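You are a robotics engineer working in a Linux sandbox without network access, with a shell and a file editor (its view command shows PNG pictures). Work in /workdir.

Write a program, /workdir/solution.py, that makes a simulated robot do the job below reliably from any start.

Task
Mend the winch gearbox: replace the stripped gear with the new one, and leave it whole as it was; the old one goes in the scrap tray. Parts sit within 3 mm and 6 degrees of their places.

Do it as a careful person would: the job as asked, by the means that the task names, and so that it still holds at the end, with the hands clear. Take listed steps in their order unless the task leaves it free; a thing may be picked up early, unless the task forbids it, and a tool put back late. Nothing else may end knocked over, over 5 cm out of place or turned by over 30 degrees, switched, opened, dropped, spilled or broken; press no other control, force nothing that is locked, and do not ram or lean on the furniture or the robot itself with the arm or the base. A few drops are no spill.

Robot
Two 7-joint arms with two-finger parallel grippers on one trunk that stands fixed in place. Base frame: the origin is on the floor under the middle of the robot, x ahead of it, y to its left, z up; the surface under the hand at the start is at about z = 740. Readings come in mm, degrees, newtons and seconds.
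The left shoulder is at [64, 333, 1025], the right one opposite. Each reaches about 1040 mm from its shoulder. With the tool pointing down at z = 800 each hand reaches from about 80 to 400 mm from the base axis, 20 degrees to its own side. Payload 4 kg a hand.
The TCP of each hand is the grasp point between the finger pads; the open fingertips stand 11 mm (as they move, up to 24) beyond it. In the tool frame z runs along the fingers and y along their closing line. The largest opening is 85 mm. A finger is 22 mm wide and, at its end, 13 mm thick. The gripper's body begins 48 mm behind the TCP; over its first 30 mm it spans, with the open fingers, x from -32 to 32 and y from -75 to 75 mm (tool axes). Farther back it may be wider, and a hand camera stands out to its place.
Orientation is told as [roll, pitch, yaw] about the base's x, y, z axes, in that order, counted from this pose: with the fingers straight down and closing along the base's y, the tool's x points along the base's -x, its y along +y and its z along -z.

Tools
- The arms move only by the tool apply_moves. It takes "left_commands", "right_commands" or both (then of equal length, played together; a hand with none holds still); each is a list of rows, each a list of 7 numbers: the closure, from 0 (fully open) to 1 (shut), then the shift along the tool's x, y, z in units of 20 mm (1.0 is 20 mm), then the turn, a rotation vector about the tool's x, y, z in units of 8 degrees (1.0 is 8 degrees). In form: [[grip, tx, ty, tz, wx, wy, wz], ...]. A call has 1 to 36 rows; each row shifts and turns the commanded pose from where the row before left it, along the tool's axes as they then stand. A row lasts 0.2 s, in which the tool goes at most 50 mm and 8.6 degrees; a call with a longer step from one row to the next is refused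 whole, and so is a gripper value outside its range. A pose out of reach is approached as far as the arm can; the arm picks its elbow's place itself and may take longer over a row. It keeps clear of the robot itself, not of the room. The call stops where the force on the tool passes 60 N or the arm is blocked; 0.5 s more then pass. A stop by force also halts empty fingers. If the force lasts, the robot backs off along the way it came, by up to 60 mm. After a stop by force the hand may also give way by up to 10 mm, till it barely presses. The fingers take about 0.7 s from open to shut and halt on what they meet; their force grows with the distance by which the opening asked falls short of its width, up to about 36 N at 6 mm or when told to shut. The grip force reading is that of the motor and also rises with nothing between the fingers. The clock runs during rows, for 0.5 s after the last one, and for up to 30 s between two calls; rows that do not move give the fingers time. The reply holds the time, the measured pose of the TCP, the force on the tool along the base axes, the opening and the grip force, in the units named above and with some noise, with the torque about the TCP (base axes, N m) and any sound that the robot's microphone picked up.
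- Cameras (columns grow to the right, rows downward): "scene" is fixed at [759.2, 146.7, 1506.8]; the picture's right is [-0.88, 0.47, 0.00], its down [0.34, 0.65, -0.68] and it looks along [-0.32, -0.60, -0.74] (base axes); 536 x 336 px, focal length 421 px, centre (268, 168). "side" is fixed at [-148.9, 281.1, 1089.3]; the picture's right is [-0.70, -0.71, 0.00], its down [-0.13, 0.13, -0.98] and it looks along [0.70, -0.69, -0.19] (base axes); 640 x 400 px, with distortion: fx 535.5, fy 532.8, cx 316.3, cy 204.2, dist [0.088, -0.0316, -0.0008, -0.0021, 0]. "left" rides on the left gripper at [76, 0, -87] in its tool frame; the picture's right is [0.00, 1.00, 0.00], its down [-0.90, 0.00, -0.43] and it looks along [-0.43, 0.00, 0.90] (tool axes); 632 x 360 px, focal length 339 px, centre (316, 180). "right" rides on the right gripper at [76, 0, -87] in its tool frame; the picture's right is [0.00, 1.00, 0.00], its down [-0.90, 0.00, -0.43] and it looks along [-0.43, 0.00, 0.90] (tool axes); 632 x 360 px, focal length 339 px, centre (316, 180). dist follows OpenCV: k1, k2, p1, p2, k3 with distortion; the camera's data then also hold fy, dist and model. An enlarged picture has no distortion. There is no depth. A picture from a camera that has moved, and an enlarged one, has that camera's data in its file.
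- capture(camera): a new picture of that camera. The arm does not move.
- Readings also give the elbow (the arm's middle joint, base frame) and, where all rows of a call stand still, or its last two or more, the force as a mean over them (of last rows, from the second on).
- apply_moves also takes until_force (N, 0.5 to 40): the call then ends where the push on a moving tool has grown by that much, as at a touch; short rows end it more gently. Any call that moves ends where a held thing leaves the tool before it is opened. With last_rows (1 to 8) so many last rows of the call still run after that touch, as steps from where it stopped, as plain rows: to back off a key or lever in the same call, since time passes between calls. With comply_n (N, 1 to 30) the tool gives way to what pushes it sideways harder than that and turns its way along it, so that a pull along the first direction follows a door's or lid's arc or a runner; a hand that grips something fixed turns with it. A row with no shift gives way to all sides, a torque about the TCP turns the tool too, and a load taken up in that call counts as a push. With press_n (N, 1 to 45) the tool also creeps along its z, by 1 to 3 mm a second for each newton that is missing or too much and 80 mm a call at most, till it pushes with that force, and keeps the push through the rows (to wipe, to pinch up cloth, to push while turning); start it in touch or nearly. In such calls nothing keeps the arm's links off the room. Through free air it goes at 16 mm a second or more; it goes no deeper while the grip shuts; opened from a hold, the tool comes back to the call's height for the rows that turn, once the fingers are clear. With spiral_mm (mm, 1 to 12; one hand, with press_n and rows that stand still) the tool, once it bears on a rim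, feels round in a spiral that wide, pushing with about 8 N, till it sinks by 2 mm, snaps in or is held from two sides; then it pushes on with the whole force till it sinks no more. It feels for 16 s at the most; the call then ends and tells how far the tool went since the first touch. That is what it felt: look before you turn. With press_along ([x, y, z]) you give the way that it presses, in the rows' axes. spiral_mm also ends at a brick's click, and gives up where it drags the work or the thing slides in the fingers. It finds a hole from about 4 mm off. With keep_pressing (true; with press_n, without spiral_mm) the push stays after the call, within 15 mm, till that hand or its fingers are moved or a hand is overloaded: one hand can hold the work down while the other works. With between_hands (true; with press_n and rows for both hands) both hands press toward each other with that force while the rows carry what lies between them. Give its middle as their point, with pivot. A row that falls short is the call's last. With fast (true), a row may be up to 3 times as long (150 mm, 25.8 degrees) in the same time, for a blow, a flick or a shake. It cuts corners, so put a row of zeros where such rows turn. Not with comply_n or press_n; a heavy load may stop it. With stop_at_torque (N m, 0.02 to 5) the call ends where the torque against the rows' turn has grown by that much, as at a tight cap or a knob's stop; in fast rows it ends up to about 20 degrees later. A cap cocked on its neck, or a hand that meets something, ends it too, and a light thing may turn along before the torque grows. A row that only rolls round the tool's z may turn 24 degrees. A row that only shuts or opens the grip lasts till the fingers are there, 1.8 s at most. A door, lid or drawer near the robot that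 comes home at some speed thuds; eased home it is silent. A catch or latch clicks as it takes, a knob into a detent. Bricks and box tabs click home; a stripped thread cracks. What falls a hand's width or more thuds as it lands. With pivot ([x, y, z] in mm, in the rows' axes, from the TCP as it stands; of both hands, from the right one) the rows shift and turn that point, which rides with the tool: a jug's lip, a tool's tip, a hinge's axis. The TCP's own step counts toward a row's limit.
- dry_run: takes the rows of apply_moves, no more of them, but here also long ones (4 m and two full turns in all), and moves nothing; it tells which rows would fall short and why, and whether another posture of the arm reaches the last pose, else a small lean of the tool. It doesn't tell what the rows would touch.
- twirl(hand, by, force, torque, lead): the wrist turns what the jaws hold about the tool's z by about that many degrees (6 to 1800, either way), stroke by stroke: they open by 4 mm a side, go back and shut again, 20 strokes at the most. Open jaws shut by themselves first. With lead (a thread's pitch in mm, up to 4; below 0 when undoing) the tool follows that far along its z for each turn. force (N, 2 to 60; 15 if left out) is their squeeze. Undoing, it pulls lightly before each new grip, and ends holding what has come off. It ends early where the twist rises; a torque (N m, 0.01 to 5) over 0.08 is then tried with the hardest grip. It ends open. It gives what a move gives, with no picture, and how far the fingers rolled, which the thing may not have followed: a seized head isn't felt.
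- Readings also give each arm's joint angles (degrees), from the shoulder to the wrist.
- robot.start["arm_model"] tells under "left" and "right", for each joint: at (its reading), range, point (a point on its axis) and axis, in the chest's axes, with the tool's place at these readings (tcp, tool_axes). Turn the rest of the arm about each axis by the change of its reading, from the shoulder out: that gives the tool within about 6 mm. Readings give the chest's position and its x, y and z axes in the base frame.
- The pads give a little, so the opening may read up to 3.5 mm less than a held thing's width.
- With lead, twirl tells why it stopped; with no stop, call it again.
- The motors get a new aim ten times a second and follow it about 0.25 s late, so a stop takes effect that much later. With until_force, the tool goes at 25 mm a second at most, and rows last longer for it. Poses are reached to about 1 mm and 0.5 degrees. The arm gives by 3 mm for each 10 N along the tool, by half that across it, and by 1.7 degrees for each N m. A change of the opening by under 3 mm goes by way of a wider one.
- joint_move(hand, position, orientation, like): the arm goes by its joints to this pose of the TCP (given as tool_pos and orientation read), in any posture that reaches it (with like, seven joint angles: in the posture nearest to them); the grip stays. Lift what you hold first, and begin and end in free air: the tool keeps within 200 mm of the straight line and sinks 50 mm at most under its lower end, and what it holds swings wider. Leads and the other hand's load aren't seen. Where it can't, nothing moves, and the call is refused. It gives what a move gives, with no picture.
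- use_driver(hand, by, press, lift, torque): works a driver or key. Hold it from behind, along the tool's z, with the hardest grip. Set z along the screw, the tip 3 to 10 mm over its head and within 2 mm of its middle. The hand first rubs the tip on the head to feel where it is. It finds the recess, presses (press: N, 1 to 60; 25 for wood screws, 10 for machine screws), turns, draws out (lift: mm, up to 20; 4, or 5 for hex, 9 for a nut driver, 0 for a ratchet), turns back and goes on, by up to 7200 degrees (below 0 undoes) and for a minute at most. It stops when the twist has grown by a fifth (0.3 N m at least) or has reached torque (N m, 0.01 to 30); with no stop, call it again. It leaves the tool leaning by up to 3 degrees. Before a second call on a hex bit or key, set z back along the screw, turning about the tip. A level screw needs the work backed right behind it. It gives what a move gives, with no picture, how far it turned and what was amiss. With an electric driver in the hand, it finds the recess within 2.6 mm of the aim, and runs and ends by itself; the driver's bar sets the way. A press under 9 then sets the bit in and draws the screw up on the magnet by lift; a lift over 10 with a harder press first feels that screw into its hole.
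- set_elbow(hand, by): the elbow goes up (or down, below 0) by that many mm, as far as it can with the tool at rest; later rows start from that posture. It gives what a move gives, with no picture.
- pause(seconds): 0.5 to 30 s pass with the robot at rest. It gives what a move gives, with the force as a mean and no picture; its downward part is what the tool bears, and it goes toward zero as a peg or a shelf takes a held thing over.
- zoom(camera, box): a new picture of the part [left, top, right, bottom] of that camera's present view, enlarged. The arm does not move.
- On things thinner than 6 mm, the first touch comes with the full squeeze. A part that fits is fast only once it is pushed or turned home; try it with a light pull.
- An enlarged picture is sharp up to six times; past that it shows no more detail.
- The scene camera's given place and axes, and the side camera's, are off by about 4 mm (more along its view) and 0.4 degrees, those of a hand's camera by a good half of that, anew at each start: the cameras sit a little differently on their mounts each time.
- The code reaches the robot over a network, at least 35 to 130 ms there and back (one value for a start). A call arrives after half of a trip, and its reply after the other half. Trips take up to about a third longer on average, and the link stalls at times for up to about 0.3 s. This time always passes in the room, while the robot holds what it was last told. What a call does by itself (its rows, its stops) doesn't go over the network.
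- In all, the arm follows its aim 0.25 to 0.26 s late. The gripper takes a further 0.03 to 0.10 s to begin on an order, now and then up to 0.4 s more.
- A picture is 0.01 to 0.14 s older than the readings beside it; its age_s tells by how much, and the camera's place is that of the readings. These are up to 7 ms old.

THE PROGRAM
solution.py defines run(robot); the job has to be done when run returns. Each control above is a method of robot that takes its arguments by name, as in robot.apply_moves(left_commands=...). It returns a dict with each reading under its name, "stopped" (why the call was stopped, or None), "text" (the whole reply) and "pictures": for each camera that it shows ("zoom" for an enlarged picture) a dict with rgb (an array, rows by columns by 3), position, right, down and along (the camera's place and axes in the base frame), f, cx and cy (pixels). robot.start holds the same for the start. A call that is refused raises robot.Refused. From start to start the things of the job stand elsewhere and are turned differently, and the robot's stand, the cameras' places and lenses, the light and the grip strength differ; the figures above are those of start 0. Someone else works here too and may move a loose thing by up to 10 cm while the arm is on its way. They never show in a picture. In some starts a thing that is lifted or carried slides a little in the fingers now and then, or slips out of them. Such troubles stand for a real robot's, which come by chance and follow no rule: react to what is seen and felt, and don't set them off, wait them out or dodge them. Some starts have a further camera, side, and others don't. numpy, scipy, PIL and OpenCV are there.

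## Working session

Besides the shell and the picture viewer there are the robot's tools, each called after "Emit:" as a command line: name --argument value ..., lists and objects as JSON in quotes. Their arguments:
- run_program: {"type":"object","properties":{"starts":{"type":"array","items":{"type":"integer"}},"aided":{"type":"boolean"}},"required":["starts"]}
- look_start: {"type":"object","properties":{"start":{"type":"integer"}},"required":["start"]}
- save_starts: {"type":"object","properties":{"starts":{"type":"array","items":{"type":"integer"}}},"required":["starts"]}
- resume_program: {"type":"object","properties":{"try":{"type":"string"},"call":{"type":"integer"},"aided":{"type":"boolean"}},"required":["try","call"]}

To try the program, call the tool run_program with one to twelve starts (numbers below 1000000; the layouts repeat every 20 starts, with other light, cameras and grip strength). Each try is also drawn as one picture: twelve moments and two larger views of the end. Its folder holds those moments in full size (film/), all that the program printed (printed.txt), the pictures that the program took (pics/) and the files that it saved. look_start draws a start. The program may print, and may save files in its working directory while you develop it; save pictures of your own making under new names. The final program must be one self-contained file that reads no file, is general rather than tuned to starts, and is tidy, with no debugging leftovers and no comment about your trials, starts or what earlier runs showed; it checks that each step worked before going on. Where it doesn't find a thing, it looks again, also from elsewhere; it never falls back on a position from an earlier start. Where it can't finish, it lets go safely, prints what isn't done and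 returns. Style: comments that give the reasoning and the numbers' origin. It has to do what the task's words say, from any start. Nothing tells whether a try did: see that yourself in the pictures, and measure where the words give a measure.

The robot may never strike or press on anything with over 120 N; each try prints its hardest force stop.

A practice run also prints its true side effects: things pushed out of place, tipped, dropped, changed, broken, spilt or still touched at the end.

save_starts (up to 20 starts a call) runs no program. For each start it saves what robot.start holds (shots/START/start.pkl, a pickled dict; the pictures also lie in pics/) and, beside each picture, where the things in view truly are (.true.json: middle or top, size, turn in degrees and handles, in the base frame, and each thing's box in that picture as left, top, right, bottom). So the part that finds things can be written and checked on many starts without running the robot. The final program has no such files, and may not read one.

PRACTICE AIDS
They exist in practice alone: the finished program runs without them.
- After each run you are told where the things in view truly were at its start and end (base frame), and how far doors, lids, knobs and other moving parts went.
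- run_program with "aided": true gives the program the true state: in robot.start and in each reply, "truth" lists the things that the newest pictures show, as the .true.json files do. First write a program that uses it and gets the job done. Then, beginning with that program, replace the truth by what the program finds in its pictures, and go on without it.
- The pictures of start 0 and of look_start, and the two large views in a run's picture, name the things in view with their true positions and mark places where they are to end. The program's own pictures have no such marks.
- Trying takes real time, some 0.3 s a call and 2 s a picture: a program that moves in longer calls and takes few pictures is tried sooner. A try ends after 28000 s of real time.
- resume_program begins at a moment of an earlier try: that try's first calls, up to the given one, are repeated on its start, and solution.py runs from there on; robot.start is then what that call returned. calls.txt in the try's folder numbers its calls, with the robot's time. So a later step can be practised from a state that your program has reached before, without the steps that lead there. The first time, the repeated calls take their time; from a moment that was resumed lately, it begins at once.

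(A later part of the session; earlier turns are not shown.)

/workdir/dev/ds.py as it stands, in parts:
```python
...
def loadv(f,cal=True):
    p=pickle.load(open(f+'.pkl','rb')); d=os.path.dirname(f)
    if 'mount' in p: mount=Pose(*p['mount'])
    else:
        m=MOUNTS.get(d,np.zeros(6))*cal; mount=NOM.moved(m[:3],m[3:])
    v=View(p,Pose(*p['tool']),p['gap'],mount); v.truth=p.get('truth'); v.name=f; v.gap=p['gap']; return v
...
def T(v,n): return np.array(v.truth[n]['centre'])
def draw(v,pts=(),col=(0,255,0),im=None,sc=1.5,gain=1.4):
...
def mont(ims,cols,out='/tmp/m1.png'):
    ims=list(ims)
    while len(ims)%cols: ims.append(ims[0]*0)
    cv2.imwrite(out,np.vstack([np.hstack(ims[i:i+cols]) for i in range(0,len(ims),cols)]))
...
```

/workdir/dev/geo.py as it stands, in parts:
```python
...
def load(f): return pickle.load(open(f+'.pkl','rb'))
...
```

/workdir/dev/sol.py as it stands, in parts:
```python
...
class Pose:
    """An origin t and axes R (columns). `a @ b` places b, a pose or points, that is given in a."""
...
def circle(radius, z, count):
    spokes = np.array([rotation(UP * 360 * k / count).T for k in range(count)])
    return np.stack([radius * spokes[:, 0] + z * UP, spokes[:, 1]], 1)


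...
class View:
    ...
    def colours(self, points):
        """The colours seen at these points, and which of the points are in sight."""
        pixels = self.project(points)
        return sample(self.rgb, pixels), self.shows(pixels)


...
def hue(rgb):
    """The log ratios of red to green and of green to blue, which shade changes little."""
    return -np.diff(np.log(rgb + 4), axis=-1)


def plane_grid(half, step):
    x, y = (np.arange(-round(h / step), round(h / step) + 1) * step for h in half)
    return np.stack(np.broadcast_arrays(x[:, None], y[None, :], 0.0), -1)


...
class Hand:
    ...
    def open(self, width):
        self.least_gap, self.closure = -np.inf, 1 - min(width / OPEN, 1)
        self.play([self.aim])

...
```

View /tmp/m1.png

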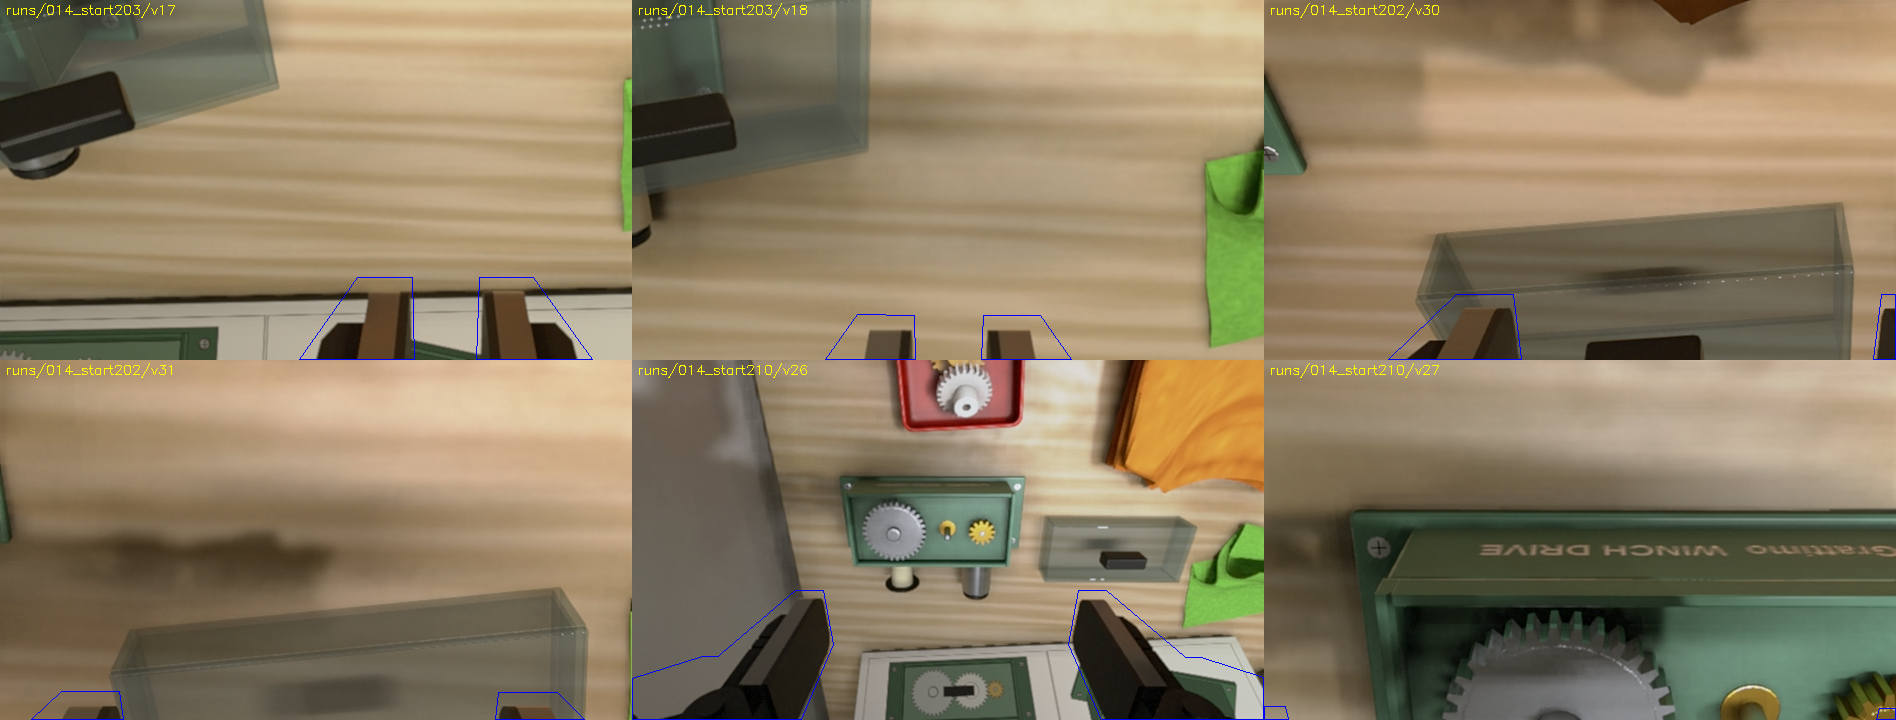

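```bash
cd /workdir; export OMP_NUM_THREADS=1; cat > dev/t_col.py <<'E'
from ds import *
np.set_printoptions(precision=2,suppress=True,linewidth=200)
for d in sorted(glob.glob('runs/014*')):
    rows={}
    for f in sorted(glob.glob(d+'/v*.pkl')):
        p=pickle.load(open(f,'rb'))
        if p['wood'] is None or p['f']>345: continue
        v=loadv(f[:-4]); box=Pose(*p['box'])
        med=np.median(v.rgb[v.clear].max(-1))
        for n,pts in (('new gear',circle(14,-3,24)[:,0]),('stripped gear',circle(14,-3,24)[:,0]),('gearbox cover',np.array([[0,y,16] for y in range(-12,13,2)]))):
            if n not in v.truth: continue
            c=T(v,n)
            if n=='stripped gear' and abs(T(v,'gearbox cover')[2]-800)<3: continue
            rgb,seen=v.colours(c+pts)
            if seen.all(): rows.setdefault(n,[]).append([*np.median(hue(rgb)-p['wood'],0),np.median(rgb.max(-1))/med, np.median(rgb.max(-1)),med])
        w=p['wood']
    print(d[-3:],'wood',w,*[f'| {n[:5]} {np.median(r,0)}' for n,r in rows.items()])
E
python dev/t_col.py; python - <<'E'
import pickle
p=pickle.load(open('/workdir/runs/014_start203/v17.pkl','rb'));print(p['truth']['gearbox cover'])
p=pickle.load(open('/workdir/runs/014_start210/v26.pkl','rb'));print(p['truth']['new gear']); print(list(p['truth']))
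E
```

```text
201 wood [0.09 0.31] | new g [ -0.09  -0.31   1.39 224.51 184.  ] | gearb [ -0.08  -0.18   0.23  43.02 184.  ] | strip [  0.21   0.59   1.32 196.41 149.  ]
202 wood [0.23 0.33] | new g [ -0.2   -0.32   1.78 218.72 126.  ] | gearb [ -0.14  -0.2    0.3   33.94 137.  ] | strip [  0.17   0.81   1.24 148.96 124.5 ]
203 wood [0.18 0.35] | new g [ -0.17  -0.33   1.51 219.88 146.  ] | gearb [ -0.13  -0.18   0.15  21.32 146.  ]
204 wood [0.14 0.32] | new g [ -0.13  -0.3    1.45 243.02 163.5 ] | gearb [ -0.06  -0.08   0.14  23.31 171.  ] | strip [  0.18   0.89   1.21 190.95 158.  ]
205 wood [0.19 0.35] | gearb [ -0.12  -0.2    0.16  25.21 136.  ] | strip [  0.19   0.82   1.22 158.04 129.  ] | new g [ -0.15  -0.33   1.69 219.17 132.5 ]
206 wood [0.16 0.38] | new g [ -0.14  -0.31   1.65 189.78 115.  ] | gearb [ -0.12  -0.19   0.16  20.05 115.  ] | strip [  0.18   0.81   1.29 135.52 108.  ]
207 wood [0.2  0.37] | gearb [ -0.12  -0.2    0.22  29.18 132.  ] | strip [  0.17   0.81   1.14 138.18 121.  ] | new g [ -0.15  -0.27   1.15 148.86 126.5 ]
208 wood [0.14 0.35] | gearb [ -0.13  -0.19   0.23  27.66 112.  ] | strip [  0.19   0.85   1.25 138.22 121.  ] | new g [ -0.16  -0.35   1.79 218.49 121.  ]
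209 wood [0.2  0.32] | new g [ -0.18  -0.31   1.47 206.46 135.  ] | gearb [ -0.08  -0.17   0.17  21.74 129.5 ] | strip [  0.19   0.79   1.24 164.63 135.  ]
210 wood [0.16 0.26] | gearb [ -0.13  -0.2    0.25  30.43 128.5 ] | strip [  0.17   0.77   1.33 185.12 139.  ] | new g [ -0.14  -0.28   1.58 201.9  141.  ]
212 wood [0.15 0.38] | new g [ -0.14  -0.23   1.13 180.9  157.  ] | gearb [ -0.12  -0.22   0.35  45.46 143.5 ] | strip [  0.17   0.81   1.17 183.35 156.  ]
214 wood [0.19 0.4 ] | new g [ -0.15  -0.25   1.43 218.79 163.  ] | gearb [ -0.13  -0.18   0.16  26.12 163.  ] | strip [  0.17   0.79   1.17 189.22 165.5 ]
{'name': 'gearbox cover', 'centre': [655.0, -264.0, 794.0], 'size': [128.0, 58.0, 44.0], 'yaw': -86.0, 'tilt': 31, 'foot_top_z': [740.0, 848.0], 'handles': [[660.0, -258.0, 807.0]]}
{'name': 'new gear', 'centre': [486.0, -315.0, 764.0], 'size': [38.0, 38.0, 22.0], 'yaw': -71.0, 'tilt': 37, 'foot_top_z': [741.0, 787.0]}
['new gear', 'gearbox cover', 'stripped gear', 'folded orange t-shirt', 'scrap tray', 'microfiber cloth', 'gearbox leaflet', 'scrap cup']
```

```bash
cd /workdir; export OMP_NUM_THREADS=1; python - <<'E'
import pickle,glob,json
p=pickle.load(open('/workdir/runs/014_start210/v26.pkl','rb'));print(p['truth']['scrap cup'],p['truth']['gearbox leaflet'],p['truth']['microfiber cloth'],p['truth']['folded orange t-shirt'],p['box'][0])
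for s in range(20):
    T={}
    for f in glob.glob(f'shots/{s}/pics/*.true.json'):
        for t in json.load(open(f))['things']:
            if 'centre' in t: T[t['name']]=t
    g=T['gearbox cover']['centre']
    print(s,g[:2],{n[:9]:[int(t['centre'][0]-g[0]),int(t['centre'][1]-g[1])] for n,t in T.items() if n not in('gearbox cover','stripped gear')})
E
```

```text
{'name': 'scrap cup', 'centre': [808.0, 62.0, 770.0], 'size': [68.0, 66.0, 60.0], 'yaw': -100.0, 'tilt': 0, 'foot_top_z': [740.0, 800.0]} {'name': 'gearbox leaflet', 'centre': [841.0, -211.0, 873.0], 'size': [420.0, 193.0, 265.0], 'yaw': -86.0, 'tilt': 0, 'foot_top_z': [740.0, 1005.0]} {'name': 'microfiber cloth', 'centre': [644.0, 46.0, 759.0], 'corners': [[623.0, 155.0, 741.0], [642.0, -80.0, 741.0], [724.0, -67.0, 741.0], [672.0, 142.0, 741.0]], 'top_z': 801.0} {'name': 'folded orange t-shirt', 'centre': [458.0, -98.0, 750.0], 'size': [189.0, 229.0, 21.0], 'yaw': -91.0, 'tilt': 0, 'foot_top_z': [738.0, 762.0]} [ 588.0920866  -342.11801523  740.64831274]
0 [538.0, -442.0] {'new gear': [-162, 82], 'folded or': [-130, 244], 'microfibe': [56, 388], 'scrap tra': [-185, -47], 'scrap cup': [220, 404]}
1 [638.0, -442.0] {'new gear': [-106, -8], 'scrap tra': [-216, 12], 'folded or': [-130, 244]}
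2 [638.0, -492.0] {'new gear': [-110, 54], 'scrap tra': [-168, -42], 'folded or': [-130, 244], 'microfibe': [56, 388]}
3 [638.0, -342.0] {'new gear': [-105, 79], 'folded or': [-130, 244], 'scrap tra': [-170, -54], 'microfibe': [56, 388]}
4 [538.0, -492.0] {'new gear': [-104, 74], 'scrap tra': [-139, -53], 'folded or': [-130, 244], 'microfibe': [56, 388], 'gearbox l': [259, 116]}
5 [688.0, -492.0] {'new gear': [-146, 48], 'folded or': [-130, 244]}
6 [538.0, -392.0] {'new gear': [-89, -81], 'folded or': [-130, 244], 'microfibe': [56, 388], 'scrap tra': [-217, -29], 'scrap cup': [220, 404]}
7 [538.0, -392.0] {'new gear': [-146, -94], 'folded or': [-130, 244], 'microfibe': [56, 388], 'scrap tra': [-152, 19]}
8 [588.0, -442.0] {'new gear': [-177, 37], 'scrap tra': [-147, -53], 'folded or': [-130, 244], 'microfibe': [56, 388]}
9 [538.0, -342.0] {'new gear': [-76, 16], 'folded or': [-130, 244], 'scrap tra': [-206, 23], 'microfibe': [56, 388]}
10 [588.0, -342.0] {'new gear': [-241, -1], 'folded or': [-130, 244], 'microfibe': [56, 388], 'scrap tra': [-125, 23], 'scrap cup': [220, 404], 'gearbox l': [253, 131]}
11 [588.0, -492.0] {'new gear': [-72, -64], 'scrap tra': [-185, 26], 'folded or': [-130, 244], 'microfibe': [56, 388]}
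12 [638.0, -442.0] {'new gear': [96, -72], 'scrap tra': [-140, 8], 'microfibe': [56, 388], 'folded or': [-130, 244], 'scrap cup': [220, 404]}
13 [688.0, -392.0] {'new gear': [-118, 84], 'folded or': [-130, 244], 'scrap tra': [-141, -43]}
14 [538.0, -442.0] {'new gear': [-65, -94], 'microfibe': [56, 388], 'folded or': [-130, 244], 'scrap tra': [-144, 40], 'scrap cup': [220, 404], 'gearbox l': [257, 104]}
15 [538.0, -342.0] {'new gear': [-159, 82], 'folded or': [-130, 244], 'scrap tra': [-174, -51], 'microfibe': [56, 388]}
16 [488.0, -392.0] {'new gear': [-215, 76], 'microfibe': [56, 388], 'scrap cup': [220, 404], 'folded or': [-130, 244], 'gearbox l': [265, 123], 'scrap tra': [-142, -36]}
17 [488.0, -442.0] {'new gear': [-233, -44], 'microfibe': [56, 388], 'scrap cup': [220, 404], 'scrap tra': [-108, 33], 'folded or': [-130, 244], 'gearbox l': [279, 97]}
18 [538.0, -392.0] {'new gear': [-169, 36], 'microfibe': [56, 388], 'scrap tra': [-117, -70], 'folded or': [-130, 244], 'scrap cup': [220, 404]}
19 [638.0, -442.0] {'new gear': [-264, 51], 'scrap tra': [-155, 1], 'folded or': [-130, 244], 'microfibe': [56, 388], 'scrap cup': [220, 404]}
```

```bash
cd /workdir; export OMP_NUM_THREADS=1; for d in runs/014_*; do echo $d $(grep -o "elb [-0-9]*" $d/log.txt | cut -d' ' -f2 | sort -n | head -1); done; cat > dev/t_mask.py <<'E'
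from ds import *
ims=[]
for f in ['014_start210/v26','014_start201/v12','014_start207/v11','014_start212/v12','014_start204/v25','014_start208/v11']:
    d='runs/'+f.split('/')[0]
    fs=[g for g in sorted(glob.glob(d+'/v*.pkl')) if g>='runs/'+f]
    for g in fs:
        p=pickle.load(open(g,'rb'))
        if p['f']<345 and p['box'] is not None: break
    else: continue
    v=loadv(g[:-4]); box=Pose(*p['box'])
    rgb,seen=v.colours(plane_grid((140,140),4)+box.t); wood=np.median(rgb[seen],0)
    t=hue(v.rgb)-hue(wood); sh=v.rgb.max(-1)/wood.max()
    black=sh<0.35
    white=(t[...,1]<-0.17)&(np.abs(t[...,0]+0.17)<0.15)&(sh>0.8)
    brass=(t[...,1]>0.4)&(np.abs(t[...,0]-0.15)<0.2)&(sh>0.5)
    im=draw(v,sc=1); 
    im[black&v.clear]=(255,0,255); im[white&v.clear]=(255,255,0); im[brass&v.clear]=(0,0,255)
    ims.append(im); print(g,wood)
mont(ims,3)
E
python dev/t_mask.py
```

```text
runs/014_start201
runs/014_start202
runs/014_start203
runs/014_start204
runs/014_start205
runs/014_start206
runs/014_start207
runs/014_start208
runs/014_start209
runs/014_start210
runs/014_start212
runs/014_start214
runs/014_start210/v26.pkl [124.353516 108.65332   83.21094 ]
runs/014_start201/v12.pkl [178.41309 148.79199 106.24902]
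runs/014_start207/v11.pkl [103.09473  81.9375   54.17578]
runs/014_start212/v12.pkl [161.10742 126.25293  84.44385]
runs/014_start204/v26.pkl [141.17773  118.728516  86.22412 ]
runs/014_start208/v11.pkl [78.265625 65.8125   44.96875 ]
```

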